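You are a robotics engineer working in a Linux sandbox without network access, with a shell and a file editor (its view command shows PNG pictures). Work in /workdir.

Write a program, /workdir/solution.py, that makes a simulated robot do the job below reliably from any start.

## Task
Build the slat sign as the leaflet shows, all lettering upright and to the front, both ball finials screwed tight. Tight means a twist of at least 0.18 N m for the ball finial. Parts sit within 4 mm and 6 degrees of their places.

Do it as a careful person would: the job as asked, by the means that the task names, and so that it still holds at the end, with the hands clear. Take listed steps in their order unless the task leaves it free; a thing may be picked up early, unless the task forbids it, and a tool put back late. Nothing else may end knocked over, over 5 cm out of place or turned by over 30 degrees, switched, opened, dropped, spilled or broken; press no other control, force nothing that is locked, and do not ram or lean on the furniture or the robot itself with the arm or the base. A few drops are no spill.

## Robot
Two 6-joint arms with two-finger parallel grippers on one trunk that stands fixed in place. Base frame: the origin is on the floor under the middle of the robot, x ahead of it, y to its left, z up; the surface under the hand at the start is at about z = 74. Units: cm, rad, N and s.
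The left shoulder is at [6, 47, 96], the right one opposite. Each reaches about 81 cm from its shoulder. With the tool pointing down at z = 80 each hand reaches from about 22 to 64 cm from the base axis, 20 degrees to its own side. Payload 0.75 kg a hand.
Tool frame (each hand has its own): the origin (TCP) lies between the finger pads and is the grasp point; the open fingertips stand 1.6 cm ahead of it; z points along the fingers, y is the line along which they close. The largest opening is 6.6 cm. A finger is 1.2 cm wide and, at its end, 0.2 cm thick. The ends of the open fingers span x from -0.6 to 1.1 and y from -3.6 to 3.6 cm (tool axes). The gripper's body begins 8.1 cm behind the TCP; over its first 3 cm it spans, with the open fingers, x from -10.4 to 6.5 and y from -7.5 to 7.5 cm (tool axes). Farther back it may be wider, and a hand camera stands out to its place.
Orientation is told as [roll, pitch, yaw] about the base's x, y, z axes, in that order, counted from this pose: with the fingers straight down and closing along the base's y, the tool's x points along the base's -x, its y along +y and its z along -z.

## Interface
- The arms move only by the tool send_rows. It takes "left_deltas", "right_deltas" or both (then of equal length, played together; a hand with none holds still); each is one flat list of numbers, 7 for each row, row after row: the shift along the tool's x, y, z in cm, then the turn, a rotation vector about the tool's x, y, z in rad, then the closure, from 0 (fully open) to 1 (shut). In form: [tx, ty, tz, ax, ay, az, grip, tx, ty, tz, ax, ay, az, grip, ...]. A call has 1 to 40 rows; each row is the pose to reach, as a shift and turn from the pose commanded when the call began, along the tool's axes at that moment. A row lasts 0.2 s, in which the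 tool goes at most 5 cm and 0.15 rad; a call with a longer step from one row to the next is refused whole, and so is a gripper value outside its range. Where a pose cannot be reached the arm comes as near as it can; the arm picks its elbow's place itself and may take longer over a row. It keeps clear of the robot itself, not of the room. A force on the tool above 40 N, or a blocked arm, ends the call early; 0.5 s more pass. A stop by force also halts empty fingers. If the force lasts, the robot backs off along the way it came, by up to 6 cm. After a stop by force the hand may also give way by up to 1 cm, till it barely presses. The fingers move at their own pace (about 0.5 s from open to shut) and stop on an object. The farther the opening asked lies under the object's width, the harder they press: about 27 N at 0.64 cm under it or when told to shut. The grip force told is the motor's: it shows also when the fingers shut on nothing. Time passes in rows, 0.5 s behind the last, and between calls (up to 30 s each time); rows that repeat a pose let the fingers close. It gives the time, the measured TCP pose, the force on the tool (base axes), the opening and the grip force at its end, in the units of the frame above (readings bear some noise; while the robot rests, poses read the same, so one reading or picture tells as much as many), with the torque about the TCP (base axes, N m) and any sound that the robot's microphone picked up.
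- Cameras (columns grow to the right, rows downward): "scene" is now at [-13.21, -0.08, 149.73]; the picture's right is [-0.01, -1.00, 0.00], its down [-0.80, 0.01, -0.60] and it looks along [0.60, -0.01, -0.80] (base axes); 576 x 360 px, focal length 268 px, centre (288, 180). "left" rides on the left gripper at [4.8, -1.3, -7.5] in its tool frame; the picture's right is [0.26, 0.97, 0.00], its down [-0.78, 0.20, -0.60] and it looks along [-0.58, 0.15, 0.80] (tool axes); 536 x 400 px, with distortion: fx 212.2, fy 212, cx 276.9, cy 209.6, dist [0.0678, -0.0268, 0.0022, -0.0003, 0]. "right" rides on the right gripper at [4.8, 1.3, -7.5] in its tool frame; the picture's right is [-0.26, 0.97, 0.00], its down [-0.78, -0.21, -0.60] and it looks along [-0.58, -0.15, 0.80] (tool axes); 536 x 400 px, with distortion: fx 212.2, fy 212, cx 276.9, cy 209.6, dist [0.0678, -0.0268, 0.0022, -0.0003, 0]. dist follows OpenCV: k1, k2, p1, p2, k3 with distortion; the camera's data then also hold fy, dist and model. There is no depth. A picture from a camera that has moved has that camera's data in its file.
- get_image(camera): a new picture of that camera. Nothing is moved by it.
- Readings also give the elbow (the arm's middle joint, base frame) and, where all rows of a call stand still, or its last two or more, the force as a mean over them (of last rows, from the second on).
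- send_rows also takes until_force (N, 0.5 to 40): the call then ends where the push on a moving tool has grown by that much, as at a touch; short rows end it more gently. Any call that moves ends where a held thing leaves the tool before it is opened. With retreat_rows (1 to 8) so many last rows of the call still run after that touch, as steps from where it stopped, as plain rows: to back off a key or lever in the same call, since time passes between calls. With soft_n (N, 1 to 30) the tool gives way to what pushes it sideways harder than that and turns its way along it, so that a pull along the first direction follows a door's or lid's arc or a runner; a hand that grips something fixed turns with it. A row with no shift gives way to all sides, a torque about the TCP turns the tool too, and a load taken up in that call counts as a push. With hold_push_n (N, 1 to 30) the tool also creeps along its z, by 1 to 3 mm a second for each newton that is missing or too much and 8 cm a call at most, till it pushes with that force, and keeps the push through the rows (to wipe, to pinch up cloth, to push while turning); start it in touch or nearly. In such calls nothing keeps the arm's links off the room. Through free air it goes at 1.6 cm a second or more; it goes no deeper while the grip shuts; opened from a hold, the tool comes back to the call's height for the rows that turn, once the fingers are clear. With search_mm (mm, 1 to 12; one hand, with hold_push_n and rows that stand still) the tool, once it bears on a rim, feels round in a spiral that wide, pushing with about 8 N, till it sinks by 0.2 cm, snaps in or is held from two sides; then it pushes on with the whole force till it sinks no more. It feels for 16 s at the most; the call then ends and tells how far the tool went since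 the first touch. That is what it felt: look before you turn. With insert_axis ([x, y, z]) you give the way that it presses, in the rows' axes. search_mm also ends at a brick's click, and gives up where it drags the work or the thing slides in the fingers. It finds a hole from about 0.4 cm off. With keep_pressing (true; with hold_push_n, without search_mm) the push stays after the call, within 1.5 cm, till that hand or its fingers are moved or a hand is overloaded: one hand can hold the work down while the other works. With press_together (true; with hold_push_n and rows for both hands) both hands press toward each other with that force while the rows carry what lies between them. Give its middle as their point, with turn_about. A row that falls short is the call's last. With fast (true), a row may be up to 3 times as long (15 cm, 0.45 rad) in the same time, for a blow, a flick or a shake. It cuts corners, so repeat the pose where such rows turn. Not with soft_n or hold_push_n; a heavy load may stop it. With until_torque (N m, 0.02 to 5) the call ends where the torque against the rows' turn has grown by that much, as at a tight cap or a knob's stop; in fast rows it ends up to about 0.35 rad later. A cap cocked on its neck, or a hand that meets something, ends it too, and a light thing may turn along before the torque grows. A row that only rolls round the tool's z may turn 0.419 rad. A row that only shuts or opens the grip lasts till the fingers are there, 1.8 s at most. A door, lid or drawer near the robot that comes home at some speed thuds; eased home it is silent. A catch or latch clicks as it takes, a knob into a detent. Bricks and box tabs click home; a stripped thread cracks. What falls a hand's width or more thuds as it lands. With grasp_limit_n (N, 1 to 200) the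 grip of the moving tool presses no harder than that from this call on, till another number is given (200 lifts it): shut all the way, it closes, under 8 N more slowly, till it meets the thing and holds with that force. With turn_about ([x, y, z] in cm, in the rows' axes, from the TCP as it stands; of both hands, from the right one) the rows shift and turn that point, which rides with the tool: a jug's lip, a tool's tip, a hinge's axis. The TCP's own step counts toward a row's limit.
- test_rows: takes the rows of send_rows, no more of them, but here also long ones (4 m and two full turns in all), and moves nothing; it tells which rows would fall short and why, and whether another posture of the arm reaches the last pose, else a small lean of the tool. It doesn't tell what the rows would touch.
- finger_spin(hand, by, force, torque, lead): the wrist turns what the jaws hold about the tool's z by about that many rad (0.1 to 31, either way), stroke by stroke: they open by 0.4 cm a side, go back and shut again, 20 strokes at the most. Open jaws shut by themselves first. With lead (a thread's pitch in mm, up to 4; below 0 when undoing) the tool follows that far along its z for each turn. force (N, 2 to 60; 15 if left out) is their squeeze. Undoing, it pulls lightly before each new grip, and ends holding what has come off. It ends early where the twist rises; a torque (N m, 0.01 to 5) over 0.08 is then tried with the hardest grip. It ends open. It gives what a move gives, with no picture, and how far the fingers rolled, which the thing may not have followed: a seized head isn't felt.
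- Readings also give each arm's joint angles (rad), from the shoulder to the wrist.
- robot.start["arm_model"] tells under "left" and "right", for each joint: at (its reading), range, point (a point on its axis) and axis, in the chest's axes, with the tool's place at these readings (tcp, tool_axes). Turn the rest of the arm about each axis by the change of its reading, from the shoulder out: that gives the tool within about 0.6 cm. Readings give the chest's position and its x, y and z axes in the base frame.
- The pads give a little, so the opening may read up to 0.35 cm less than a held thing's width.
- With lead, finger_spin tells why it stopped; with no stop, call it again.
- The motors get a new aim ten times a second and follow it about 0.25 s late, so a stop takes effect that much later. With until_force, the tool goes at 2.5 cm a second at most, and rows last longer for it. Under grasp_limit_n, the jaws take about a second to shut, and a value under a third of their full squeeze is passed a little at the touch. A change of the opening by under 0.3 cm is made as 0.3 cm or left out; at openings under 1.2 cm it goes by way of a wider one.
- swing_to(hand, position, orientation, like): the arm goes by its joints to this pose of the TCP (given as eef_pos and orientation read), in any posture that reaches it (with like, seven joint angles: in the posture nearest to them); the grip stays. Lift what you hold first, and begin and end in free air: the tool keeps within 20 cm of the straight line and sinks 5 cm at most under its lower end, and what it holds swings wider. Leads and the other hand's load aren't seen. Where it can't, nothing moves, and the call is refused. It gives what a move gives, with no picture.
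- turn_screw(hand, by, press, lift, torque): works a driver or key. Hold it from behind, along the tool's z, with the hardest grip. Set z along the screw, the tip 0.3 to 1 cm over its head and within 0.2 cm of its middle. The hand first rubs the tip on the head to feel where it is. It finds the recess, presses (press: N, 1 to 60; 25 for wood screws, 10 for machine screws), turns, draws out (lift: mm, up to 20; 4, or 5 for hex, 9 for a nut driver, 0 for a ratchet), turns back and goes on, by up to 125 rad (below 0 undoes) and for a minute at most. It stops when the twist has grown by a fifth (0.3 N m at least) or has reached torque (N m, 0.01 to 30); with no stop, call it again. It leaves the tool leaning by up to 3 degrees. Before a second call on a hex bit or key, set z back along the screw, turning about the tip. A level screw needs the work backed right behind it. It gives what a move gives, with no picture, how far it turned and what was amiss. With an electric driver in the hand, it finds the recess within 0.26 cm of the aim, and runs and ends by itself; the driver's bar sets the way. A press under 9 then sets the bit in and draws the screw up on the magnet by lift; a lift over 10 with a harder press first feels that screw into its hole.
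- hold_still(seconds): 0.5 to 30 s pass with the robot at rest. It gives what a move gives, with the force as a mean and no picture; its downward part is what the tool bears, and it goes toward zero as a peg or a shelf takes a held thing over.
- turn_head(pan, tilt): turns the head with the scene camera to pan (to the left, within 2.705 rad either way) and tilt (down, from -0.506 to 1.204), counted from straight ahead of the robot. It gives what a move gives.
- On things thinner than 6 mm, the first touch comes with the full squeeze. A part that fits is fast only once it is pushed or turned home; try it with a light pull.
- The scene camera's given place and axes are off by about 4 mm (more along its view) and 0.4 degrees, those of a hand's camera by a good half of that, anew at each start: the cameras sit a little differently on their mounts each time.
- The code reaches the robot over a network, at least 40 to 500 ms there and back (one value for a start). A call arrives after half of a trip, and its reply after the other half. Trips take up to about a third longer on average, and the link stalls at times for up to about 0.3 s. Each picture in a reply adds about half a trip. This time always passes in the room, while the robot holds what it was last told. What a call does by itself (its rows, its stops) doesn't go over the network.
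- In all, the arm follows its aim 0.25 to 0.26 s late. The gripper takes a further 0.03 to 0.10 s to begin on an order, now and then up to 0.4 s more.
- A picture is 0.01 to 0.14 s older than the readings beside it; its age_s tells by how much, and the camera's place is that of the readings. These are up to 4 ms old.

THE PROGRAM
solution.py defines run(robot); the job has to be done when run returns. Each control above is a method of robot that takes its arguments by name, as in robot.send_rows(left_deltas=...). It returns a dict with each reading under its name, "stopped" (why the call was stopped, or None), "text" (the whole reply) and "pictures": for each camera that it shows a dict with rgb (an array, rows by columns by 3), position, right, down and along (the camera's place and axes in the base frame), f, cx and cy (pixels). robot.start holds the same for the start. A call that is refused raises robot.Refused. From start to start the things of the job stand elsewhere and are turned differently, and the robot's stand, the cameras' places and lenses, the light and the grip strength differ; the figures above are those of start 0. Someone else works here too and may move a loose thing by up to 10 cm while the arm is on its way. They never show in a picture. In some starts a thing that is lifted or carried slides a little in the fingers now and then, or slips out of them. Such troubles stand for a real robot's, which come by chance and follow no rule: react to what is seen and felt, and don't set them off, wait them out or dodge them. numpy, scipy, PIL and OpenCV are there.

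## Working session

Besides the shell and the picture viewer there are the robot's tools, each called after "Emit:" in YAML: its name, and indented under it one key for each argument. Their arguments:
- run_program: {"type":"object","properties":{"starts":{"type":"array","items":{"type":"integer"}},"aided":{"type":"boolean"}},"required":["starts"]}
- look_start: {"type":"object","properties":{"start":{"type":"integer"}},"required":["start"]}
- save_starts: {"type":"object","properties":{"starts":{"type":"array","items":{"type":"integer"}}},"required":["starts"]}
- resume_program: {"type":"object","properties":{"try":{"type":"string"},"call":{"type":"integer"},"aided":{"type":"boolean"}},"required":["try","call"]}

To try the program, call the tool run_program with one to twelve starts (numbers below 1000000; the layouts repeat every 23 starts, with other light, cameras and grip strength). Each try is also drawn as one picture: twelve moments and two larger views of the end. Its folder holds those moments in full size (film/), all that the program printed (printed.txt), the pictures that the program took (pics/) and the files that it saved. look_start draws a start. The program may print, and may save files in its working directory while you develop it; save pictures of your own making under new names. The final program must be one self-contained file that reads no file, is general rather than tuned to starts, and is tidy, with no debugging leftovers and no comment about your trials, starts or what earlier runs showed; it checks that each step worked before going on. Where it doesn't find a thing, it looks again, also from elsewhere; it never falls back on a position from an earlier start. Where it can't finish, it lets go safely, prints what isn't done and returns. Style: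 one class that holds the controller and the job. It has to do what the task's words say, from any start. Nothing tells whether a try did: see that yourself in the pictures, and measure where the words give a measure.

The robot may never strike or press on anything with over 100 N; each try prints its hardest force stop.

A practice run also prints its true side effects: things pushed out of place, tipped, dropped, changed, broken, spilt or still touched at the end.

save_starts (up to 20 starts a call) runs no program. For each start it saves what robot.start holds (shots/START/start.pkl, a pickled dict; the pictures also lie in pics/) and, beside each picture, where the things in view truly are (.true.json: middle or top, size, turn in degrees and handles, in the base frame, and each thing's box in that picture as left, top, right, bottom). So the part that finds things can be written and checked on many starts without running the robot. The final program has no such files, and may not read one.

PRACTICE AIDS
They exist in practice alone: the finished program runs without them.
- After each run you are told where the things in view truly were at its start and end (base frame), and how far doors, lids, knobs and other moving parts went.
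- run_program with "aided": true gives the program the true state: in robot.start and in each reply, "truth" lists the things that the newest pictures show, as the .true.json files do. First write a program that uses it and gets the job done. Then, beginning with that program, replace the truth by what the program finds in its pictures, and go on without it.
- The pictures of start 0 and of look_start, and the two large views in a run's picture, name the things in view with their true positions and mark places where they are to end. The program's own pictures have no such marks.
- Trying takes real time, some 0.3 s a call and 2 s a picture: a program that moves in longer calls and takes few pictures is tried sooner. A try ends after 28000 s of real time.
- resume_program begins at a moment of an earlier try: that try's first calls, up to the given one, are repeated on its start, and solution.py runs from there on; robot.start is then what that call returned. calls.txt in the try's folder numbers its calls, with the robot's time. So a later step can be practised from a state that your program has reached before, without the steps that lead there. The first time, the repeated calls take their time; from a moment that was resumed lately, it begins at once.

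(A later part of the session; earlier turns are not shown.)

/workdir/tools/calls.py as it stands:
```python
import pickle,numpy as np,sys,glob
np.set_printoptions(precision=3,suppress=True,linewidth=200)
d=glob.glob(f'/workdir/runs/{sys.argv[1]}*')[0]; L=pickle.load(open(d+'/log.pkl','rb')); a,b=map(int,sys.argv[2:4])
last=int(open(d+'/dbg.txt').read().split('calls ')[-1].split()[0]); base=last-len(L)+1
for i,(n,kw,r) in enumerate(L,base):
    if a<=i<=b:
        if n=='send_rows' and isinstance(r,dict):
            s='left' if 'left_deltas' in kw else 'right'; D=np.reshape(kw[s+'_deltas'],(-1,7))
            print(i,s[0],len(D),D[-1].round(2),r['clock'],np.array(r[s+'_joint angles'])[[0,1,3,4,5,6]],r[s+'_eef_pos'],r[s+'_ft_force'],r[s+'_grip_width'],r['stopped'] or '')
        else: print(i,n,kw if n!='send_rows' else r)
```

Emit:
run_program:
  starts: [149,150,151,153,154,155,156,157,158,159,160,161]

```text
start 149: the program ran to its end; ended at 532 s after 205 calls; force stops 0; side effects: none; picture: runs/060_start149/film.png
truly, at the start (base frame, cm): sign foot middle [59.4, -12.1, 75.8], turned -85.0 degrees; grooved post middle [65.8, 18.7, 86.5], turned -67.0 degrees; grooved post middle [68.9, 11.3, 86.5], turned 113.0 degrees; spacer strip middle [40.8, -36.0, 75.6], turned -86.0 degrees; green slat middle [50.5, 12.3, 75.9], turned -77.0 degrees; spacer strip middle [44.7, -35.8, 75.6], turned -86.0 degrees; blue slat middle [38.8, 9.7, 75.9], turned -77.0 degrees; spacer strip middle [48.5, -35.5, 75.6], turned -86.0 degrees; white slat middle [54.4, 13.1, 75.9], turned -77.0 degrees; spacer strip middle [52.4, -35.3, 75.6], turned -86.0 degrees; yellow slat middle [42.7, 10.5, 75.9], turned -77.0 degrees; spacer strip middle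 [56.3, -35.0, 75.6], turned -86.0 degrees; red slat middle [46.6, 11.4, 75.9], turned -77.0 degrees; cross rail middle [26.6, 8.1, 74.7], turned 108.0 degrees; red star middle [63.6, -36.3, 77.3], turned -84.0 degrees; white star middle [64.4, -43.2, 77.3], turned -84.0 degrees
truly, at the end (base frame, cm): sign foot middle [59.4, -12.1, 75.8], turned -85.0 degrees; grooved post middle [65.8, 18.7, 86.5], turned -67.0 degrees; grooved post middle [68.9, 11.3, 86.5], turned 113.0 degrees; spacer strip middle [40.8, -36.0, 75.6], turned -86.0 degrees; green slat middle [50.5, 12.3, 75.9], turned -77.0 degrees; spacer strip middle [44.7, -35.8, 75.6], turned -86.0 degrees; blue slat middle [38.8, 9.7, 75.9], turned -77.0 degrees; spacer strip middle [48.5, -35.5, 75.6], turned -86.0 degrees; white slat middle [54.4, 13.1, 75.9], turned -77.0 degrees; spacer strip middle [52.4, -35.3, 75.6], turned -86.0 degrees; yellow slat middle [42.7, 10.5, 75.9], turned -77.0 degrees; spacer strip middle [56.3, -35.0, 75.6], turned -86.0 degrees; red slat middle [46.6, 11.4, 75.9], turned -77.0 degrees; cross rail middle [30.0, 36.2, 74.7], turned -89.0 degrees; red star middle [63.6, -36.3, 77.3], turned -84.0 degrees; white star middle [64.4, -43.2, 77.3], turned -84.0 degrees
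built 0

start 150: the program ran to its end; ended at 1212 s after 510 calls; force stops 0; side effects: none; picture: runs/060_start150/film.png
truly, at the start (base frame, cm): sign foot middle [59.4, 4.2, 75.8], turned -81.0 degrees; grooved post middle [72.0, 29.0, 86.5], turned -124.0 degrees; grooved post middle [67.6, 22.4, 86.5], turned 56.0 degrees; spacer strip middle [35.7, -19.3, 75.6], turned -103.0 degrees; green slat middle [51.8, 27.4, 75.9], turned -83.0 degrees; spacer strip middle [39.5, -20.2, 75.6], turned -103.0 degrees; blue slat middle [39.9, 25.9, 75.9], turned -83.0 degrees; spacer strip middle [43.3, -21.0, 75.6], turned -103.0 degrees; white slat middle [55.7, 27.9, 75.9], turned -83.0 degrees; spacer strip middle [47.2, -21.9, 75.6], turned -103.0 degrees; yellow slat middle [43.8, 26.4, 75.9], turned -83.0 degrees; spacer strip middle [51.0, -22.7, 75.6], turned -103.0 degrees; red slat middle [47.8, 26.9, 75.9], turned -83.0 degrees; cross rail middle [47.8, 1.6, 74.7], turned -92.0 degrees; red star middle [58.7, -27.1, 77.3], turned -102.0 degrees; white star middle [57.2, -33.9, 77.3], turned -102.0 degrees
truly, at the end (base frame, cm): sign foot middle [29.9, 1.1, 75.8], turned -93.0 degrees; grooved post middle [30.4, 10.3, 86.9], turned -93.0 degrees; grooved post middle [29.5, -8.2, 86.9], turned 87.0 degrees; spacer strip middle [30.0, 1.2, 78.1], turned 87.0 degrees; green slat middle [29.9, 0.6, 86.2], turned -92.0 degrees; spacer strip middle [39.5, -20.2, 75.6], turned -103.0 degrees; blue slat middle [39.8, 25.9, 75.9], turned -83.0 degrees; spacer strip middle [43.3, -21.0, 75.6], turned -103.0 degrees; white slat middle [55.7, 27.9, 75.9], turned -83.0 degrees; spacer strip middle [47.2, -21.9, 75.6], turned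 -103.0 degrees; yellow slat middle [43.8, 26.4, 75.9], turned -83.0 degrees; spacer strip middle [51.0, -22.7, 75.6], turned -103.0 degrees; red slat middle [47.8, 26.9, 75.9], turned -83.0 degrees; cross rail middle [29.5, 40.2, 74.7], turned 89.0 degrees; red star middle [58.7, -27.1, 77.3], turned -102.0 degrees; white star middle [57.2, -33.9, 77.3], turned -102.0 degrees
built 3

start 151: the program ran to its end; ended at 3880 s after 1793 calls; force stops 0; side effects: none; picture: runs/060_start151/film.png
truly, at the start (base frame, cm): sign foot middle [26.1, 3.8, 75.8], turned -104.0 degrees; grooved post middle [70.1, 18.7, 86.5], turned -113.0 degrees; grooved post middle [67.0, 11.3, 86.5], turned 67.0 degrees; spacer strip middle [42.5, -28.6, 75.6], turned -108.0 degrees; green slat middle [51.0, 12.8, 75.9], turned -86.0 degrees; spacer strip middle [46.2, -29.8, 75.6], turned -108.0 degrees; blue slat middle [39.0, 12.0, 75.9], turned -86.0 degrees; spacer strip middle [50.0, -30.9, 75.6], turned -108.0 degrees; white slat middle [55.0, 13.1, 75.9], turned -86.0 degrees; spacer strip middle [53.7, -32.1, 75.6], turned -108.0 degrees; yellow slat middle [43.0, 12.2, 75.9], turned -86.0 degrees; spacer strip middle [57.4, -33.3, 75.6], turned -108.0 degrees; red slat middle [47.0, 12.5, 75.9], turned -86.0 degrees; cross rail middle [55.5, -10.1, 74.7], turned 89.0 degrees; red star middle [64.0, -28.9, 77.3], turned -89.0 degrees; white star middle [64.1, -35.8, 77.3], turned -89.0 degrees
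truly, at the end (base frame, cm): sign foot middle [27.4, 0.8, 75.8], turned -94.0 degrees; grooved post middle [28.0, 9.7, 86.9], turned -94.0 degrees; grooved post middle [26.8, -8.2, 86.9], turned 86.0 degrees; spacer strip middle [27.4, 0.8, 85.4], turned -94.0 degrees; green slat middle [27.4, 0.8, 79.8], turned -94.0 degrees; spacer strip middle [27.4, 0.8, 89.0], turned 86.0 degrees; blue slat middle [27.4, 0.8, 83.5], turned -94.0 degrees; spacer strip middle [27.4, 0.8, 78.0], turned 86.0 degrees; white slat middle [27.4, 0.8, 87.2], turned -94.0 degrees; spacer strip middle [27.4, 0.8, 92.7], turned -94.0 degrees; yellow slat middle [27.4, 0.8, 90.9], turned -94.0 degrees; spacer strip middle [27.4, 0.8, 81.7], turned -94.0 degrees; red slat middle [27.4, 0.9, 94.6], turned -94.0 degrees; cross rail middle [27.4, 0.7, 97.1], turned 87.0 degrees; red star middle [27.6, 5.4, 99.2], turned -93.0 degrees; white star middle [27.4, 0.7, 99.2], turned -94.0 degrees
built 18

start 153: the program ran to its end; ended at 3171 s after 1551 calls; force stops 0; side effects: none; picture: runs/060_start153/film.png
truly, at the start (base frame, cm): sign foot middle [56.0, -6.5, 75.8], turned -102.0 degrees; grooved post middle [68.7, 19.5, 86.5], turned -108.0 degrees; grooved post middle [66.2, 11.9, 86.5], turned 72.0 degrees; spacer strip middle [35.8, -30.5, 75.6], turned -108.0 degrees; green slat middle [48.1, 18.4, 75.9], turned -94.0 degrees; spacer strip middle [39.5, -31.6, 75.6], turned -108.0 degrees; blue slat middle [36.1, 19.2, 75.9], turned -94.0 degrees; spacer strip middle [43.2, -32.8, 75.6], turned -108.0 degrees; white slat middle [52.1, 18.1, 75.9], turned -94.0 degrees; spacer strip middle [46.9, -34.0, 75.6], turned -108.0 degrees; yellow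 slat middle [40.1, 18.9, 75.9], turned -94.0 degrees; spacer strip middle [50.7, -35.2, 75.6], turned -108.0 degrees; red slat middle [44.1, 18.6, 75.9], turned -94.0 degrees; cross rail middle [33.7, 5.6, 74.7], turned -7.0 degrees; red star middle [63.8, -31.7, 77.3], turned -90.0 degrees; white star middle [63.8, -38.7, 77.3], turned -90.0 degrees
truly, at the end (base frame, cm): sign foot middle [29.1, 0.1, 75.8], turned -90.0 degrees; grooved post middle [29.1, 9.0, 86.9], turned -91.0 degrees; grooved post middle [29.3, -8.8, 86.9], turned 89.0 degrees; spacer strip middle [29.2, 0.1, 85.3], turned 91.0 degrees; green slat middle [29.2, 0.2, 79.8], turned -89.0 degrees; spacer strip middle [29.2, 0.2, 78.0], turned -90.0 degrees; blue slat middle [29.2, 0.1, 83.5], turned -89.0 degrees; spacer strip middle [29.2, 0.2, 92.7], turned 91.0 degrees; white slat middle [29.2, 0.1, 87.2], turned -89.0 degrees; spacer strip middle [29.2, 0.2, 89.0], turned -89.0 degrees; yellow slat middle [29.2, 0.2, 90.9], turned -89.0 degrees; spacer strip middle [29.2, 0.1, 81.7], turned -90.0 degrees; red slat middle [29.2, 0.1, 94.6], turned -89.0 degrees; cross rail middle [29.2, 0.0, 97.1], turned 91.0 degrees; red star middle [29.1, 4.9, 99.2], turned -89.0 degrees; white star middle [29.2, 0.0, 99.2], turned -90.0 degrees
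built 18

start 154: the program ran to its end; ended at 3396 s after 1684 calls; force stops 0; side effects: none; picture: runs/060_start154/film.png
truly, at the start (base frame, cm): sign foot middle [58.2, -4.8, 75.8], turned -93.0 degrees; grooved post middle [68.9, 19.8, 86.5], turned -62.0 degrees; grooved post middle [72.6, 12.7, 86.5], turned 118.0 degrees; spacer strip middle [43.0, -28.7, 75.6], turned -90.0 degrees; green slat middle [56.6, 18.4, 75.9], turned -82.0 degrees; spacer strip middle [46.9, -28.7, 75.6], turned -90.0 degrees; blue slat middle [44.7, 16.7, 75.9], turned -82.0 degrees; spacer strip middle [50.8, -28.7, 75.6], turned -90.0 degrees; white slat middle [60.5, 19.0, 75.9], turned -82.0 degrees; spacer strip middle [54.7, -28.6, 75.6], turned -90.0 degrees; yellow slat middle [48.7, 17.3, 75.9], turned -82.0 degrees; spacer strip middle [58.6, -28.6, 75.6], turned -90.0 degrees; red slat middle [52.6, 17.8, 75.9], turned -82.0 degrees; cross rail middle [30.3, -7.8, 74.7], turned -80.0 degrees; red star middle [63.8, -35.1, 77.3], turned -91.0 degrees; white star middle [63.6, -42.0, 77.3], turned -91.0 degrees
truly, at the end (base frame, cm): sign foot middle [31.5, -0.1, 75.8], turned -88.0 degrees; grooved post middle [31.3, 8.8, 86.9], turned -89.0 degrees; grooved post middle [31.9, -9.0, 86.9], turned 91.0 degrees; spacer strip middle [31.5, -0.1, 89.0], turned 92.0 degrees; green slat middle [31.6, -0.1, 79.8], turned -88.0 degrees; spacer strip middle [31.6, -0.2, 81.7], turned -88.0 degrees; blue slat middle [31.5, -0.1, 83.5], turned -88.0 degrees; spacer strip middle [31.6, -0.1, 78.0], turned 92.0 degrees; white slat middle [31.6, 0.0, 87.2], turned -88.0 degrees; spacer strip middle [31.5, 0.0, 92.7], turned 92.0 degrees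; yellow slat middle [31.5, 0.0, 90.9], turned -88.0 degrees; spacer strip middle [31.6, -0.1, 85.3], turned -88.0 degrees; red slat middle [31.6, 0.0, 94.6], turned -88.0 degrees; cross rail middle [31.6, -0.2, 97.1], turned 92.0 degrees; red star middle [31.4, 4.5, 99.2], turned -89.0 degrees; white star middle [31.6, -0.2, 99.2], turned -88.0 degrees
built 18

start 155: the program ran to its end; ended at 3124 s after 1679 calls; force stops 0; side effects: none; picture: runs/060_start155/film.png
truly, at the start (base frame, cm): sign foot middle [60.6, -6.6, 75.8], turned -111.0 degrees; grooved post middle [69.6, 22.0, 86.5], turned -102.0 degrees; grooved post middle [67.9, 14.2, 86.5], turned 78.0 degrees; spacer strip middle [37.3, -31.4, 75.6], turned -105.0 degrees; green slat middle [53.0, 17.7, 75.9], turned -89.0 degrees; spacer strip middle [41.1, -32.4, 75.6], turned -105.0 degrees; blue slat middle [41.0, 17.6, 75.9], turned -89.0 degrees; spacer strip middle [44.8, -33.4, 75.6], turned -105.0 degrees; white slat middle [57.0, 17.8, 75.9], turned -89.0 degrees; spacer strip middle [48.6, -34.4, 75.6], turned -105.0 degrees; yellow slat middle [45.0, 17.6, 75.9], turned -89.0 degrees; spacer strip middle [52.4, -35.5, 75.6], turned -105.0 degrees; red slat middle [49.0, 17.7, 75.9], turned -89.0 degrees; cross rail middle [47.1, -4.9, 74.7], turned -95.0 degrees; red star middle [58.6, -29.6, 77.3], turned -90.0 degrees; white star middle [58.6, -36.5, 77.3], turned -90.0 degrees
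truly, at the end (base frame, cm): sign foot middle [32.9, -1.7, 75.8], turned -92.0 degrees; grooved post middle [33.2, 7.3, 86.9], turned -93.0 degrees; grooved post middle [32.7, -10.6, 86.9], turned 87.0 degrees; spacer strip middle [32.9, -1.6, 92.7], turned 89.0 degrees; green slat middle [33.0, -1.6, 79.8], turned -92.0 degrees; spacer strip middle [32.9, -1.6, 78.0], turned -91.0 degrees; blue slat middle [32.9, -1.7, 83.5], turned -91.0 degrees; spacer strip middle [32.9, -1.6, 85.3], turned 89.0 degrees; white slat middle [32.9, -1.6, 87.2], turned -91.0 degrees; spacer strip middle [32.9, -1.6, 89.0], turned 89.0 degrees; yellow slat middle [32.9, -1.6, 90.9], turned -91.0 degrees; spacer strip middle [32.9, -1.7, 81.7], turned -91.0 degrees; red slat middle [32.9, -1.6, 94.6], turned -91.0 degrees; cross rail middle [32.9, -1.6, 97.1], turned -91.0 degrees; red star middle [33.1, 3.2, 99.2], turned -91.0 degrees; white star middle [32.9, -1.6, 99.2], turned -91.0 degrees
built 18

start 156: the program ran to its end; ended at 3252 s after 1645 calls; force stops 0; side effects: none; picture: runs/060_start156/film.png
truly, at the start (base frame, cm): sign foot middle [31.0, 13.1, 75.8], turned 90.0 degrees; grooved post middle [71.2, 24.2, 86.5], turned -83.0 degrees; grooved post middle [72.2, 16.3, 86.5], turned 97.0 degrees; spacer strip middle [39.1, -29.2, 75.6], turned -68.0 degrees; green slat middle [54.7, 17.8, 75.9], turned -90.0 degrees; spacer strip middle [42.8, -27.8, 75.6], turned -68.0 degrees; blue slat middle [42.7, 17.8, 75.9], turned -90.0 degrees; spacer strip middle [46.4, -26.3, 75.6], turned -68.0 degrees; white slat middle [58.7, 17.7, 75.9], turned -90.0 degrees; spacer strip middle [50.0, -24.9, 75.6], turned -68.0 degrees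; yellow slat middle [46.7, 17.8, 75.9], turned -90.0 degrees; spacer strip middle [53.6, -23.4, 75.6], turned -68.0 degrees; red slat middle [50.7, 17.8, 75.9], turned -90.0 degrees; cross rail middle [47.1, -3.2, 74.7], turned -93.0 degrees; red star middle [61.1, -26.2, 77.3], turned -89.0 degrees; white star middle [61.2, -33.1, 77.3], turned -89.0 degrees
truly, at the end (base frame, cm): sign foot middle [31.7, -0.3, 75.8], turned -95.0 degrees; grooved post middle [32.5, 8.6, 86.9], turned -95.0 degrees; grooved post middle [31.0, -9.2, 86.9], turned 84.0 degrees; spacer strip middle [31.7, -0.3, 92.7], turned -95.0 degrees; green slat middle [31.7, -0.2, 79.8], turned -95.0 degrees; spacer strip middle [31.8, -0.2, 89.0], turned -95.0 degrees; blue slat middle [31.8, -0.2, 83.5], turned -95.0 degrees; spacer strip middle [31.8, -0.3, 85.4], turned -95.0 degrees; white slat middle [31.7, -0.2, 87.2], turned -95.0 degrees; spacer strip middle [31.7, -0.3, 81.7], turned 85.0 degrees; yellow slat middle [31.7, -0.3, 90.9], turned -95.0 degrees; spacer strip middle [31.8, -0.4, 78.0], turned 85.0 degrees; red slat middle [31.8, -0.2, 94.6], turned -95.0 degrees; cross rail middle [31.9, -0.3, 97.1], turned -95.0 degrees; red star middle [32.2, 4.4, 99.2], turned -96.0 degrees; white star middle [31.9, -0.3, 99.2], turned -94.0 degrees
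built 18

start 157: the program ran to its end; ended at 2134 s after 849 calls; force stops 0; side effects: none; picture: runs/060_start157/film.png
truly, at the start (base frame, cm): sign foot middle [60.8, -7.3, 75.8], turned -114.0 degrees; grooved post middle [72.7, 20.0, 86.5], turned -91.0 degrees; grooved post middle [72.5, 12.0, 86.5], turned 89.0 degrees; spacer strip middle [39.2, -34.2, 75.6], turned -91.0 degrees; green slat middle [42.3, 11.9, 75.9], turned -79.0 degrees; spacer strip middle [43.1, -34.2, 75.6], turned -91.0 degrees; blue slat middle [30.5, 9.6, 75.9], turned -79.0 degrees; spacer strip middle [47.0, -34.3, 75.6], turned -91.0 degrees; white slat middle [46.2, 12.7, 75.9], turned -79.0 degrees; spacer strip middle [50.9, -34.4, 75.6], turned -91.0 degrees; yellow slat middle [34.5, 10.4, 75.9], turned -79.0 degrees; spacer strip middle [54.8, -34.4, 75.6], turned -91.0 degrees; red slat middle [38.4, 11.2, 75.9], turned -79.0 degrees; cross rail middle [35.2, -18.2, 74.7], turned 10.0 degrees; red star middle [64.5, -31.1, 77.3], turned -93.0 degrees; white star middle [64.1, -38.0, 77.3], turned -93.0 degrees
truly, at the end (base frame, cm): sign foot middle [24.4, -3.0, 75.8], turned -90.0 degrees; grooved post middle [24.5, 5.9, 86.9], turned -90.0 degrees; grooved post middle [35.9, 34.8, 75.2], turned 88.0 degrees; spacer strip middle [39.2, -34.2, 75.6], turned -91.0 degrees; green slat middle [42.3, 11.9, 75.9], turned -79.0 degrees; spacer strip middle [43.1, -34.2, 75.6], turned -91.0 degrees; blue slat middle [30.5, 9.7, 75.9], turned -79.0 degrees; spacer strip middle [47.0, -34.3, 75.6], turned -91.0 degrees; white slat middle [46.2, 12.7, 75.9], turned -79.0 degrees; spacer strip middle [50.9, -34.4, 75.6], turned -91.0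 degrees; yellow slat middle [34.5, 10.4, 75.9], turned -79.0 degrees; spacer strip middle [54.8, -34.4, 75.6], turned -91.0 degrees; red slat middle [38.4, 11.2, 75.9], turned -79.0 degrees; cross rail middle [29.6, -39.9, 74.7], turned 89.0 degrees; red star middle [64.5, -31.1, 77.3], turned -93.0 degrees; white star middle [64.1, -38.0, 77.3], turned -93.0 degrees
built 1

start 158: the program ran to its end; ended at 3185 s after 1649 calls; force stops 1, the hardest at 42 N; side effects: none; picture: runs/060_start158/film.png
truly, at the start (base frame, cm): sign foot middle [57.6, -7.2, 75.8], turned -101.0 degrees; grooved post middle [70.1, 22.6, 86.5], turned -60.0 degrees; grooved post middle [74.2, 15.7, 86.5], turned 120.0 degrees; spacer strip middle [30.1, -24.0, 75.6], turned -96.0 degrees; green slat middle [53.0, 16.4, 75.9], turned -95.0 degrees; spacer strip middle [33.9, -24.5, 75.6], turned -96.0 degrees; blue slat middle [41.0, 17.5, 75.9], turned -95.0 degrees; spacer strip middle [37.8, -24.9, 75.6], turned -96.0 degrees; white slat middle [57.0, 16.1, 75.9], turned -95.0 degrees; spacer strip middle [41.7, -25.3, 75.6], turned -96.0 degrees; yellow slat middle [45.0, 17.1, 75.9], turned -95.0 degrees; spacer strip middle [45.6, -25.8, 75.6], turned -96.0 degrees; red slat middle [49.0, 16.8, 75.9], turned -95.0 degrees; cross rail middle [28.5, -2.8, 74.7], turned 56.0 degrees; red star middle [61.3, -30.0, 77.3], turned -88.0 degrees; white star middle [61.6, -36.9, 77.3], turned -88.0 degrees
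truly, at the end (base frame, cm): sign foot middle [31.5, -1.0, 75.8], turned -87.0 degrees; grooved post middle [31.1, 7.9, 86.9], turned -88.0 degrees; grooved post middle [32.0, -9.9, 86.9], turned 92.0 degrees; spacer strip middle [31.5, -1.0, 78.0], turned 93.0 degrees; green slat middle [31.5, -1.1, 79.8], turned -87.0 degrees; spacer strip middle [31.5, -1.0, 85.4], turned -87.0 degrees; blue slat middle [31.5, -1.0, 83.5], turned -87.0 degrees; spacer strip middle [31.5, -1.0, 92.7], turned 93.0 degrees; white slat middle [31.5, -1.0, 87.2], turned -87.0 degrees; spacer strip middle [31.5, -0.9, 89.0], turned -87.0 degrees; yellow slat middle [31.5, -0.9, 90.9], turned -87.0 degrees; spacer strip middle [31.5, -1.1, 81.7], turned 93.0 degrees; red slat middle [31.5, -0.9, 94.6], turned -87.0 degrees; cross rail middle [31.5, -0.9, 97.1], turned 92.0 degrees; red star middle [31.2, 3.8, 99.2], turned -88.0 degrees; white star middle [31.5, -0.9, 99.2], turned -87.0 degrees
built 18

start 159: the program ran to its end; ended at 3223 s after 1676 calls; force stops 0; side effects: none; picture: runs/060_start159/film.png
truly, at the start (base frame, cm): sign foot middle [59.7, 3.8, 75.8], turned 75.0 degrees; grooved post middle [67.6, 31.2, 86.5], turned -70.0 degrees; grooved post middle [70.4, 23.7, 86.5], turned 110.0 degrees; spacer strip middle [34.1, -20.3, 75.6], turned -109.0 degrees; green slat middle [55.2, 26.9, 75.9], turned -88.0 degrees; spacer strip middle [37.8, -21.6, 75.6], turned -109.0 degrees; blue slat middle [43.2, 26.4, 75.9], turned -88.0 degrees; spacer strip middle [41.4, -22.9, 75.6], turned -109.0 degrees; white slat middle [59.2, 27.1, 75.9], turned -88.0 degrees; spacer strip middle [45.1, -24.2, 75.6], turned -109.0 degrees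; yellow slat middle [47.2, 26.6, 75.9], turned -88.0 degrees; spacer strip middle [48.8, -25.5, 75.6], turned -109.0 degrees; red slat middle [51.2, 26.7, 75.9], turned -88.0 degrees; cross rail middle [48.6, 3.1, 74.7], turned -91.0 degrees; red star middle [59.9, -26.3, 77.3], turned -80.0 degrees; white star middle [61.1, -33.2, 77.3], turned -80.0 degrees
truly, at the end (base frame, cm): sign foot middle [31.9, 1.0, 75.8], turned -89.0 degrees; grooved post middle [31.8, 9.8, 86.9], turned -87.0 degrees; grooved post middle [32.1, -7.9, 86.9], turned 92.0 degrees; spacer strip middle [31.9, 1.0, 92.7], turned 90.0 degrees; green slat middle [31.9, 1.0, 79.8], turned -89.0 degrees; spacer strip middle [32.0, 0.9, 85.3], turned -89.0 degrees; blue slat middle [31.9, 1.0, 83.5], turned -90.0 degrees; spacer strip middle [31.9, 1.0, 89.0], turned 90.0 degrees; white slat middle [31.9, 1.0, 87.2], turned -90.0 degrees; spacer strip middle [32.0, 0.9, 78.0], turned -89.0 degrees; yellow slat middle [31.9, 1.0, 90.9], turned -90.0 degrees; spacer strip middle [31.9, 1.0, 81.7], turned -89.0 degrees; red slat middle [31.9, 1.0, 94.6], turned -90.0 degrees; cross rail middle [31.9, 0.9, 97.1], turned -90.0 degrees; red star middle [31.9, 5.7, 99.2], turned -90.0 degrees; white star middle [31.9, 0.9, 99.2], turned -90.0 degrees
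built 18

start 160: the program ran to its end; ended at 3039 s after 1578 calls; force stops 0; side effects: none; picture: runs/060_start160/film.png
truly, at the start (base frame, cm): sign foot middle [55.2, 3.6, 75.8], turned -94.0 degrees; grooved post middle [71.6, 27.8, 86.5], turned -86.0 degrees; grooved post middle [72.2, 19.8, 86.5], turned 94.0 degrees; spacer strip middle [40.0, -27.0, 75.6], turned -79.0 degrees; green slat middle [49.2, 28.4, 75.9], turned -84.0 degrees; spacer strip middle [43.8, -26.3, 75.6], turned -79.0 degrees; blue slat middle [37.3, 27.1, 75.9], turned -84.0 degrees; spacer strip middle [47.6, -25.5, 75.6], turned -79.0 degrees; white slat middle [53.2, 28.8, 75.9], turned -84.0 degrees; spacer strip middle [51.5, -24.8, 75.6], turned -79.0 degrees; yellow slat middle [41.3, 27.5, 75.9], turned -84.0 degrees; spacer strip middle [55.3, -24.1, 75.6], turned -79.0 degrees; red slat middle [45.2, 27.9, 75.9], turned -84.0 degrees; cross rail middle [36.3, 5.6, 74.7], turned -94.0 degrees; red star middle [64.2, -24.9, 77.3], turned -98.0 degrees; white star middle [63.2, -31.8, 77.3], turned -98.0 degrees
truly, at the end (base frame, cm): sign foot middle [32.8, -0.4, 75.8], turned -88.0 degrees; grooved post middle [32.6, 8.5, 86.9], turned -89.0 degrees; grooved post middle [33.1, -9.3, 86.9], turned 91.0 degrees; spacer strip middle [32.9, -0.4, 78.0], turned -88.0 degrees; green slat middle [32.8, -0.4, 79.8], turned -88.0 degrees; spacer strip middle [32.8, -0.3, 92.7], turned 92.0 degrees; blue slat middle [32.9, -0.5, 83.5], turned -88.0 degrees; spacer strip middle [32.9, -0.5, 85.3], turned 92.0 degrees; white slat middle [32.8, -0.4, 87.2], turned -88.0 degrees; spacer strip middle [32.8, -0.4, 89.0], turned -88.0 degrees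; yellow slat middle [32.8, -0.3, 90.9], turned -88.0 degrees; spacer strip middle [32.8, -0.4, 81.7], turned -88.0 degrees; red slat middle [32.8, -0.3, 94.6], turned -89.0 degrees; cross rail middle [33.0, -0.4, 97.1], turned 92.0 degrees; red star middle [32.8, 4.4, 99.2], turned -89.0 degrees; white star middle [33.0, -0.4, 99.2], turned -89.0 degrees
built 18

start 161: the program ran to its end; ended at 3374 s after 1740 calls; force stops 0; side effects: none; picture: runs/060_start161/film.png
truly, at the start (base frame, cm): sign foot middle [63.0, -7.2, 75.8], turned -77.0 degrees; grooved post middle [66.1, 19.7, 86.5], turned -79.0 degrees; grooved post middle [67.6, 11.8, 86.5], turned 101.0 degrees; spacer strip middle [37.9, -31.7, 75.6], turned -87.0 degrees; green slat middle [46.9, 15.3, 75.9], turned -80.0 degrees; spacer strip middle [41.8, -31.5, 75.6], turned -87.0 degrees; blue slat middle [35.1, 13.3, 75.9], turned -80.0 degrees; spacer strip middle [45.7, -31.2, 75.6], turned -87.0 degrees; white slat middle [50.8, 16.0, 75.9], turned -80.0 degrees; spacer strip middle [49.6, -31.0, 75.6], turned -87.0 degrees; yellow slat middle [39.0, 14.0, 75.9], turned -80.0 degrees; spacer strip middle [53.5, -30.8, 75.6], turned -87.0 degrees; red slat middle [42.9, 14.7, 75.9], turned -80.0 degrees; cross rail middle [50.2, -6.5, 74.7], turned -99.0 degrees; red star middle [64.0, -33.4, 77.3], turned -77.0 degrees; white star middle [65.6, -40.2, 77.3], turned -77.0 degrees
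truly, at the end (base frame, cm): sign foot middle [29.3, -2.1, 75.8], turned -84.0 degrees; grooved post middle [28.4, 6.7, 86.9], turned -85.0 degrees; grooved post middle [30.3, -11.0, 86.9], turned 95.0 degrees; spacer strip middle [29.4, -2.1, 89.0], turned 96.0 degrees; green slat middle [29.4, -2.2, 79.8], turned -84.0 degrees; spacer strip middle [29.4, -2.2, 85.3], turned -84.0 degrees; blue slat middle [29.3, -2.1, 83.5], turned -84.0 degrees; spacer strip middle [29.4, -2.2, 78.0], turned -84.0 degrees; white slat middle [29.3, -2.1, 87.2], turned -84.0 degrees; spacer strip middle [29.4, -2.1, 81.7], turned -84.0 degrees; yellow slat middle [29.4, -2.1, 90.9], turned -84.0 degrees; spacer strip middle [29.3, -2.1, 92.7], turned 96.0 degrees; red slat middle [29.3, -2.1, 94.6], turned -84.0 degrees; cross rail middle [29.4, -2.2, 97.1], turned -85.0 degrees; red star middle [28.9, 2.6, 99.2], turned -85.0 degrees; white star middle [29.3, -2.1, 99.2], turned -85.0 degrees
built 18
```

```bash
cd /workdir; for s in 149 150 151 153 154 155 156 157 158 159 160 161; do echo "== $s"; grep -n "TROUBLE\|STOPPED\|colour\|REFUSED" runs/060_start$s/dbg.txt | cut -c1-170; done
```

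```text
== 149
20:# 102 TROUBLE the finial did not stay put
116:# 120 TROUBLE no hand can take the finial
152:# 139 TROUBLE no hand can take the finial
185:# 159 TROUBLE no hand can take the finial
187:   colour finial 0.667 [ 0.18 -0.19  0.19]
226:# 178 TROUBLE no hand can take the finial
262:# 197 TROUBLE no hand can take the finial
== 150
155:   colour green slat 0.0 [-0.62  0.06  0.02]
157:   colour green slat 0.0 [-0.38  0.06 -0.04]
158:# 400 TROUBLE the green slat is not in its place
163:# 428 TROUBLE no hand can take the green slat
166:# 438 TROUBLE no hand can take the green slat
168:   colour green slat 0.0 [-0.59 -0.04  0.09]
173:# 448 TROUBLE no hand can take the green slat
196:# 475 TROUBLE the green slat is not where it was
215:# 502 TROUBLE the green slat is not where it was
== 151
== 153
== 154
== 155
1:   colour finial 0.693 [ 0.31 -0.17  0.16]
18:# 83 TROUBLE the finial is not where it was
== 156
== 157
150:# 462 TROUBLE the post and its place do not show
177:# 548 TROUBLE the post and its place do not show
208:# 645 TROUBLE the post and its place do not show
239:# 736 TROUBLE the post and its place do not show
255:# 785 TROUBLE the post and its place do not show
269:# 828 TROUBLE the post and its place do not show
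== 158
157:# 426 send_rows STOPPED stopped in row 8 (right hand): the held thing left the tool; the commanded pose is now the measured one
158:# 426 TROUBLE the spacer slipped out
243:# 626 TROUBLE a part lay askew in the hand
270:# 685 TROUBLE the spacer is not where it was
368:# 897 send_rows STOPPED stopped in row 4 (right hand): the force on the tool passed its limit at 42 N (the readings are from after the stop); the commanded pose is no
370:# 898 TROUBLE the fingers missed the cross rail
== 159
7:# 41 send_rows STOPPED stopped in row 11 (left hand): the held thing left the tool; the commanded pose is now the measured one
8:# 41 TROUBLE the cross rail slipped out
29:# 110 TROUBLE the finial is not where it was
== 160
== 161
```

```bash
cd /workdir && cut -c1-220 runs/060_start149/dbg.txt | head -90
```

```text
== checkpoint survey call 25 cpu 21 MB 244
plan cross rail left [ 0.    0.    0.45 -0.   -3.05 -0.  ] -12.017
# 30 near cross rail 11 (0, array([0.71]), array([92]))
# 33 near cross rail 4.5 (0, array([0.68]), array([116]))
take cross rail left short [-0.01 -0.03 -0.04] width 2.35 28.8
# 41 held 2.35 [ 0.3  -0.    1.53 -0.   -0.    0.01] (1, array([0.79]), array([126]))
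set cross rail [30. 36. 74. 90.] [29.9  36.07 74.   90.95]
plan finial right [-0.11 -0.11  0.75  1.2  -2.9  -0.  ] -15.6
# 56 near finial 11 (0, array([0.58]), array([26]))
# 59 near finial 4.5 (0, array([0.73]), array([29]))
take finial right short [0.03 0.03 0.01] width 2.46 28.8
# 68 held 2.46 [ 0.09 -0.01  0.02  0.    0.02 -0.  ] (2, array([0.62]), array([39]))
set finial [ 38. -22.  74. -90.] [ 37.99 -22.07  74.   -90.25]
plan finial left [ 0.9  -0.37  1.14  0.44  2.23 -0.21] -1.725
# 83 near finial 11 (1, array([0.67]), array([52]))
# 86 near finial 4.5 (0, array([0.76]), array([61]))
take finial left short [-0.1  -0.04  0.02] width 2.61 29.0
# 93 held 2.61 [ 0.08 -0.01  0.19 -0.    0.02  0.  ] (0, array([0.72]), array([61]))
set finial [  34.   22.   74. -120.] [  34.3    21.71   74.   -119.37]
# 102 TROUBLE the finial did not stay put
== checkpoint trouble102 call 102 cpu 32 MB 335
   option 0.949 0.411 False [30.33 19.67 74.   -0.   -0.    0.  ]
   option 0.35 0.319 False [30.72 19.77 74.   -0.    0.    0.  ]
   option 0.953 0.405 False [29.92 21.58 75.3   1.56  0.21  0.21]
   option 0.449 0.296 True [38.12 17.03 76.36  1.51  0.16  0.15]
   option 0.963 0.431 False [28.48 18.88 75.3   1.    1.49  1.49]
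   option 0.443 0.394 True [36.73 14.92 75.98  1.07  1.28  1.36]
   option 0.374 0.224 True [37.45 13.89 76.06  1.06  1.38  1.41]
   option 0.963 0.418 False [28.81 18.36 75.3   0.78  1.71  1.71]
   option 0.953 0.31 False [30.43 17.66 75.3   0.06 -2.19 -2.19]
   option 0.442 0.225 True [39.12 13.38 76.21  0.31 -2.07 -2.06]
   option 0.366 0.164 True [39.87  9.64 76.08  0.02 -2.2  -2.21]
   option 0.945 0.443 False [32.35 20.2  75.3   1.33 -1.   -1.  ]
   option 0.452 0.319 True [40.87 16.28 76.16  1.29 -1.01 -1.04]
   option 0.409 0.248 True [41.56 13.08 76.67  1.16 -1.15 -1.23]
   option 0.96 0.375 False [31.01 21.56 75.3   1.55 -0.28 -0.28]
   option 0.425 0.315 True [37.15 17.67 75.93  1.59 -0.03 -0.03]
   option 0.408 0.437 False [32.09 20.77 75.3   1.42 -0.79 -0.79]
   option 0.971 0.559 False [30.25 19.64 77.2   3.14  0.01 -0.  ]
   option 0.385 0.228 True [37.73 14.99 77.99 -3.12  0.   -0.24]
   option 0.955 0.353 False [30.18 21.64 74.78  1.27  0.05  0.06]
   option 0.45 0.338 True [38.67 17.68 75.62  1.3   0.12  0.17]
   option 0.963 0.498 False [28.58 18.9  74.78  0.81  1.24  1.67]
   option 0.455 0.329 True [36.86 14.93 75.62  0.97  1.17  1.41]
   option 0.363 0.252 True [38.05 14.88 75.07  0.91  1.18  1.52]
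   option 0.963 0.5 False [28.88 18.41 74.78  0.65  1.41  1.91]
   option 0.954 0.414 False [30.4  17.72 74.78  0.02 -1.86 -2.51]
   option 0.447 0.281 True [38.13 15.82 75.2   0.25 -1.75 -2.31]
   option 0.381 0.191 True [39.77 10.17 75.58  0.05 -1.82 -2.48]
   option 0.945 0.416 False [32.3  20.18 74.78  1.08 -0.82 -1.1 ]
   option 0.467 0.269 True [40.8  16.23 75.86  1.   -0.87 -1.16]
   option 0.417 0.191 True [41.74 11.54 75.89  0.93 -1.01 -1.4 ]
   option 0.961 0.354 False [31.03 21.57 74.78  1.26 -0.23 -0.31]
   option 0.428 0.256 True [38.26 17.36 75.66  1.25  0.02 -0.03]
   option 0.406 0.392 False [32.04 20.74 74.78  1.16 -0.65 -0.87]
   option 0.974 0.285 False [29.64 21.04 76.68  2.23  0.65  0.29]
   option 0.593 0.375 False [30.22 19.93 76.68  2.3   0.01  0.  ]
   option 0.453 0.318 True [36.02 16.75 77.34  2.09  1.15  0.56]
   option 0.971 0.303 False [29.79 19.75 76.68  2.06  1.16  0.52]
   option 0.743 0.339 False [28.95 19.1  76.68  1.42  2.07  0.92]
   option 0.439 0.321 True [35.43 15.55 77.13  1.51  2.07  0.99]
   option 0.973 0.347 False [29.84 19.37 76.68  1.17  2.3   1.02]
   option 0.573 0.299 False [30.15 19.15 76.68  0.12  2.84  1.26]
   option 0.397 0.32 True [36.58 15.08 77.16  0.37  2.71  1.19]
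   option 0.968 0.318 False [30.18 19.17 76.68  0.03  2.86  1.27]
   option 0.594 0.325 False [30.58 19.29 76.68  1.07 -2.37 -1.06]
   option 0.422 0.235 True [38.65 14.75 77.38  0.44 -2.76 -1.17]
   option 0.96 0.327 False [32.   20.13 76.68  1.92 -1.43 -0.64]
   option 0.493 0.251 True [40.43 15.89 77.63  1.79 -1.69 -0.73]
   option 0.448 0.15 True [41.63 10.53 77.63  1.77 -1.7  -0.73]
   option 0.974 0.362 False [30.89 21.21 76.68  2.29 -0.27 -0.12]
   option 0.416 0.316 True [36.72 17.29 76.83  2.43 -0.03  0.05]
   option 0.358 0.267 True [38.33 17.36 77.68  2.36 -0.33 -0.19]
   option 0.926 0.343 False [30.41 19.79 74.    0.   -0.    0.  ]
   option 0.433 0.333 False [30.54 19.62 74.   -0.   -0.    0.  ]
   option 0.959 0.417 False [29.76 21.55 75.3   1.55  0.3   0.3 ]
   option 0.959 0.371 False [28.66 20.43 75.3   1.36  0.93  0.93]
   option 0.395 0.371 False [28.54 19.95 75.3   1.26  1.12  1.12]
   option 0.351 0.362 False [28.58 19.2  75.3   1.07  1.4   1.4 ]
   option 0.955 0.365 False [29.69 17.9  75.3   0.42  1.99  1.99]
   option 0.386 0.323 False [30.16 17.68 75.3   0.17  2.14  2.14]
   option 0.95 0.389 False [31.17 17.84 75.3   0.36 -2.03 -2.03]
   option 0.368 0.286 False [30.53 17.38 75.3   0.13 -2.16 -2.16]
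   option 0.958 0.375 False [32.36 19.05 75.3   1.02 -1.46 -1.46]
   option 0.362 0.376 False [32.14 18.6  75.3   0.87 -1.63 -1.63]
   option 0.969 0.422 False [31.28 21.54 75.3   1.55 -0.32 -0.32]
   option 0.955 0.643 False [30.5  19.75 77.2   3.14 -0.   -0.  ]
   option 0.414 0.648 False [30.5  19.74 77.2   3.14 -0.03 -0.  ]
   option 0.958 0.401 False [29.77 21.48 74.78  1.26  0.25  0.34]
   option 0.959 0.363 False [28.72 20.36 74.78  1.1   0.77  1.04]
```

```bash
cd /workdir && grep -v option runs/060_start149/dbg.txt | cut -c1-200 | sed -n 20,60p; ls runs/060_start149/ | head -60; python tools/calls.py 060_start149 86 103
```

```text
# 102 TROUBLE the finial did not stay put
== checkpoint trouble102 call 102 cpu 32 MB 335
# 114 sought finial [30.5  19.75 77.2   3.14 -0.03 -0.  ] None
# 120 sought foot [ 59.21 -12.61  74.    -0.     0.    -1.49] None
# 120 TROUBLE no hand can take the finial
== checkpoint trouble120 call 120 cpu 46 MB 335
# 133 sought finial [30.49 19.72 77.2  -3.14  0.02 -0.  ] None
# 139 sought foot [ 59.19 -12.6   74.    -0.     0.    -1.49] None
# 139 TROUBLE no hand can take the finial
== checkpoint trouble139 call 139 cpu 52 MB 335
# 153 sought finial [30.49 19.78 77.2   3.14  0.13 -0.  ] None
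# 159 sought foot [ 59.2  -12.59  74.    -0.     0.    -1.49] None
# 159 TROUBLE no hand can take the finial
== checkpoint trouble159 call 159 cpu 57 MB 335
   colour finial 0.667 [ 0.18 -0.19  0.19]
# 172 sought finial [30.35 19.76 77.2   3.14  0.    0.  ] None
# 178 sought foot [ 59.17 -12.58  74.    -0.     0.    -1.49] None
# 178 TROUBLE no hand can take the finial
== checkpoint trouble178 call 178 cpu 62 MB 335
# 191 sought finial [30.36 19.78 77.2  -3.14 -0.05  0.  ] None
# 197 sought foot [ 59.17 -12.58  74.    -0.     0.    -1.49] None
# 197 TROUBLE no hand can take the finial
== checkpoint trouble197 call 197 cpu 66 MB 335
Traceback (most recent call last):
  File "solution.py", line 2318, in work
    self.clear_way()
    ~~~~~~~~~~~~~~^^
  File "solution.py", line 1767, in clear_way
    self.persist(self.set_aside, self.finials[0], [self.left])
    ~~~~~~~~~~~~^^^^^^^^^^^^^^^^^^^^^^^^^^^^^^^^^^^^^^^^^^^^^^
  File "solution.py", line 2306, in persist
    raise RuntimeError(trouble)
RuntimeError: no hand can take the finial

== checkpoint fail call 197 cpu 66 MB 335
The sign is not finished: no hand can take the finial. Still to be done: cross rail, post, post, blue slat, yellow slat, red slat, green slat, white slat, spacer, spacer, spacer, spacer, spacer, finia
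calls 205 cpu 66
calls.txt
cp_fail.pkl
cp_survey.pkl
cp_trouble102.pkl
cp_trouble120.pkl
cp_trouble139.pkl
cp_trouble159.pkl
cp_trouble178.pkl
cp_trouble197.pkl
dbg.txt
film
film.png
log.pkl
pics
printed.txt
solution.py
v0000.jpg
v0005.jpg
v0008.jpg
v0011.jpg
v0014.jpg
v0018.jpg
v0021.jpg
v0024.jpg
v0030.jpg
v0033.jpg
v0041.jpg
v0044.jpg
v0050.jpg
v0056.jpg
v0059.jpg
v0068.jpg
v0071.jpg
v0077.jpg
v0083.jpg
v0086.jpg
v0093.jpg
v0096.jpg
v0102.jpg
v0110.jpg
v0114.jpg
v0120.jpg
v0129.jpg
v0133.jpg
v0139.jpg
v0148.jpg
v0153.jpg
v0159.jpg
v0168.jpg
v0172.jpg
v0178.jpg
v0187.jpg
v0191.jpg
v0197.jpg
86 get_image {'camera': 'left'}
87 l 9 [ 0.08 -0.14  2.11  0.    0.    0.    0.27] 206.8 [ 1.066  1.021  1.117 -1.201  0.536  1.518] [46.48, -6.59, 78.11] [-0.1, 1.6, 1.3] 4.64 
88 l 9 [0.07 0.11 2.02 0.   0.   0.   0.27] 209.2 [ 1.047  1.093  1.014 -1.15   0.534  1.449] [47.96, -7.09, 76.87] [-1.4, 2.9, 2.0] 4.64 
89 l 5 [ 0.13 -0.44 -0.15  0.    0.    0.    0.27] 210.8 [ 1.047  1.1    1.004 -1.147  0.543  1.449] [48.01, -7.09, 76.72] [-0.3, 1.9, 0.9] 4.64 
90 l 2 [0. 0. 0. 0. 0. 0. 1.] 212.1 [ 1.049  1.1    1.004 -1.147  0.545  1.447] [48.01, -7.07, 76.72] [-1.6, 3.8, 1.5] 2.61 
91 l 10 [-3.64  0.86 -2.31  0.    0.    0.    1.  ] 214.8 [ 1.045  1.018  1.037 -1.051  0.564  1.326] [47.98, -6.91, 80.22] [-0.7, 0.6, -1.0] 2.61 
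92 hold_still {'seconds': 0.5}
93 get_image {'camera': 'left'}
94 l 38 [ 18.99  20.24 -19.29   1.67   0.01   1.28   1.  ] 225.1 [ 0.384  0.691  1.742  0.681  1.37  -2.543] [33.21, 22.77, 79.65] [-0.2, -1.0, 2.0] 2.61 
95 hold_still {'seconds': 0.5}
96 get_image {'camera': 'left'}
97 l 10 [1.82 0.61 1.59 0.   0.   0.   1.  ] 229.4 [ 0.384  0.773  1.712  0.693  1.34  -2.562] [33.31, 22.57, 76.78] [0.2, -0.1, -0.4] 2.61 
98 l 4 [1.12 0.26 0.99 0.   0.   0.   1.  ] 230.8 [ 0.384  0.78   1.7    0.696  1.342 -2.564] [33.6, 22.42, 76.74] [-10.8, 7.3, 22.7] 2.61 
99 l 2 [0.   0.   0.   0.   0.   0.   0.27] 232.1 [ 0.384  0.78   1.698  0.696  1.342 -2.562] [33.61, 22.41, 76.74] [-9.5, 6.7, 22.1] 4.81 
100 l 9 [-0.81  0.1  -6.42  0.    0.    0.    0.27] 234.5 [ 0.323  0.77   1.587  0.634  1.487 -2.513] [36.59, 24.3, 79.65] [-0.7, 0.7, -1.8] 4.81 
101 hold_still {'seconds': 0.5}
102 get_image {'camera': 'left'}
103 l 36 [-17.13 -32.12 -20.15  -1.13   0.4   -2.35   0.27] 243.9 [-0.243 -0.569  2.053 -0.073  1.653 -0.265] [23.94, 52.94, 107.2] [3.0, -0.3, 1.3] 4.81 
```

```bash
cd /workdir && grep -v option runs/060_start150/dbg.txt | cut -c1-220 | sed -n '/checkpoint 3 /,$p'
```

```text
== checkpoint 3 call 342 cpu 102 MB 324
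plan green slat left [3.   0.   1.7  0.   2.79 0.  ] 22.552
# 348 near green slat 11 (2, array([0.89, 0.93, 0.89, 0.85, 0.83]), array([ 90, 100,  79,  27, 153]))
# 351 near green slat 4.5 (1, array([0.92, 0.83, 0.77, 0.85, 0.77]), array([ 61,  60,  68,  55, 122]))
take green slat left short [ 0.03 -0.13  0.1 ] width 0.68 33.2
# 359 held 0.68 [ 0.27  0.    1.64 -0.01 -0.01  0.  ] (0, array([0.6]), array([36]))
# 362 seen 2 [[-0.16, -0.09, 23.94], [-0.21, -0.21, 25.2]] [2.61 1.48 1.71] (2, array([0.75, 0.  , 0.59]), array([44,  0, 31]))
vantage [1.09 2.06] [1, 20, 85, 270, 14]
# 367 seen 3 [[-0.34, 0.07, 24.48], [-0.39, -0.3, 25.75]] [1.17 0.91 0.52] (20, array([0.82, 0.73, 0.75]), array([222, 113, 162]))
# 371 seen 2 [[-0.06, -0.0, 20.79], [-0.1, 0.02, 21.83]] [1.27 0.99 0.84] (0, array([0.7 , 0.  , 0.71]), array([38,  0, 29]))
# 373 seen 3 [[-0.01, -0.03, 20.76], [-0.04, -0.01, 21.78]] [1.08 0.85 0.51] (2, array([0.81, 0.74, 0.75]), array([140, 114, 161]))
   path [-0.04  0.02  0.17] [-1.1, 0.0, 1.6]
   path [-0.01  0.07 -0.1 ] [1.4, 0.7, 1.6]
   path [ 0.    0.08 -0.05] [4.1, -7.4, 0.6]
   path [-0.06  0.12 -0.16] [2.2, -5.3, 1.8]
# 379 seen 3 [[-0.12, 0.06, 16.06], [-0.15, -0.1, 17.0]] [0.98 0.95 0.53] (3, array([0.72, 0.74, 0.77]), array([125,  93, 159]))
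in 0 [1.84 0.9 ]
down [-3.1, 8.8, 5.5] [[0.21, 0.11, 0.38], [0.21, 0.04, 0.37]]
# 385 seen 2 [[0.21, 0.16, 6.17], [0.21, -0.01, 6.14]] [1.86 0.75 1.31] (1, array([0.76, 0.  , 0.67]), array([35,  0,  4]))
home [[0.22, 0.18, 0.37], [0.22, 0.01, 0.34]]
vantage [1.35 1.47] [1, 0, 55, 0, 18]
   suspect ['hand', 'hand', 'foot'] [298  57  59 129 125] [0.56 0.62 0.76 0.42 0.7 ] [0.72 0.52 0.78 0.38 0.85] [array([-0.13,  0.01, -0.15,  0.01,  0.01, -0.  ]), array([-0., -0.,  0.,  0.,  0., -0.]), array([ 0.05,  0.
   colour green slat 0.0 [-0.62  0.06  0.02]
   suspect ['hand', 'hand', 'foot'] [298 127 294 158 101] [0.62 0.77 0.56 0.2  0.77] [0.71 0.75 0.58 0.29 0.8 ] [array([-0.1 , -0.01, -0.05,  0.  ,  0.01, -0.  ]), array([-0., -0.,  0.,  0.,  0., -0.]), array([ 0.04, -0.
   colour green slat 0.0 [-0.38  0.06 -0.04]
# 400 TROUBLE the green slat is not in its place
== checkpoint trouble400 call 400 cpu 119 MB 324
# 428 sought green slat [29.53  1.68 74.75 -0.   -0.   -1.67] None
# 428 TROUBLE no hand can take the green slat
== checkpoint trouble428 call 428 cpu 184 MB 532
# 438 sought green slat [29.51  1.69 74.84 -0.02  0.   -1.67] None
# 438 TROUBLE no hand can take the green slat
== checkpoint trouble438 call 438 cpu 242 MB 541
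   colour green slat 0.0 [-0.59 -0.04  0.09]
# 448 sought green slat [27.88  5.65 74.63 -0.06 -0.06 -1.58] None
# 448 TROUBLE no hand can take the green slat
== checkpoint trouble448 call 448 cpu 301 MB 541
# 471 sought green slat [36.31  2.44 74.28 -0.6   0.64 -1.54] None
plan green slat left [3.8  0.   1.7  0.09 2.6  0.34] 37.159
# 475 NOT SEEN green slat 11 (6, array([0.12]), array([145]))
# 475 TROUBLE the green slat is not where it was
== checkpoint trouble475 call 475 cpu 311 MB 541
# 498 sought green slat [36.31  2.45 74.28 -0.6   0.64 -1.54] None
plan green slat left [3.8  0.   1.7  0.09 2.6  0.34] 37.116
# 502 NOT SEEN green slat 11 (7, array([0.13]), array([142]))
# 502 TROUBLE the green slat is not where it was
== checkpoint trouble502 call 502 cpu 321 MB 541
Traceback (most recent call last):
  File "solution.py", line 2320, in work
    self.assemble()
    ~~~~~~~~~~~~~^^
  File "solution.py", line 2312, in assemble
    self.persist(self.build, parts, joint)
    ~~~~~~~~~~~~^^^^^^^^^^^^^^^^^^^^^^^^^^
  File "solution.py", line 2306, in persist
    raise RuntimeError(trouble)
RuntimeError: the green slat is not where it was

== checkpoint fail call 502 cpu 321 MB 541
The sign is not finished: the green slat is not where it was. Still to be done: cross rail, blue slat, yellow slat, red slat, green slat, white slat, spacer, spacer, spacer, spacer, finial, finial, blue star, red star, w
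calls 510 cpu 320
```

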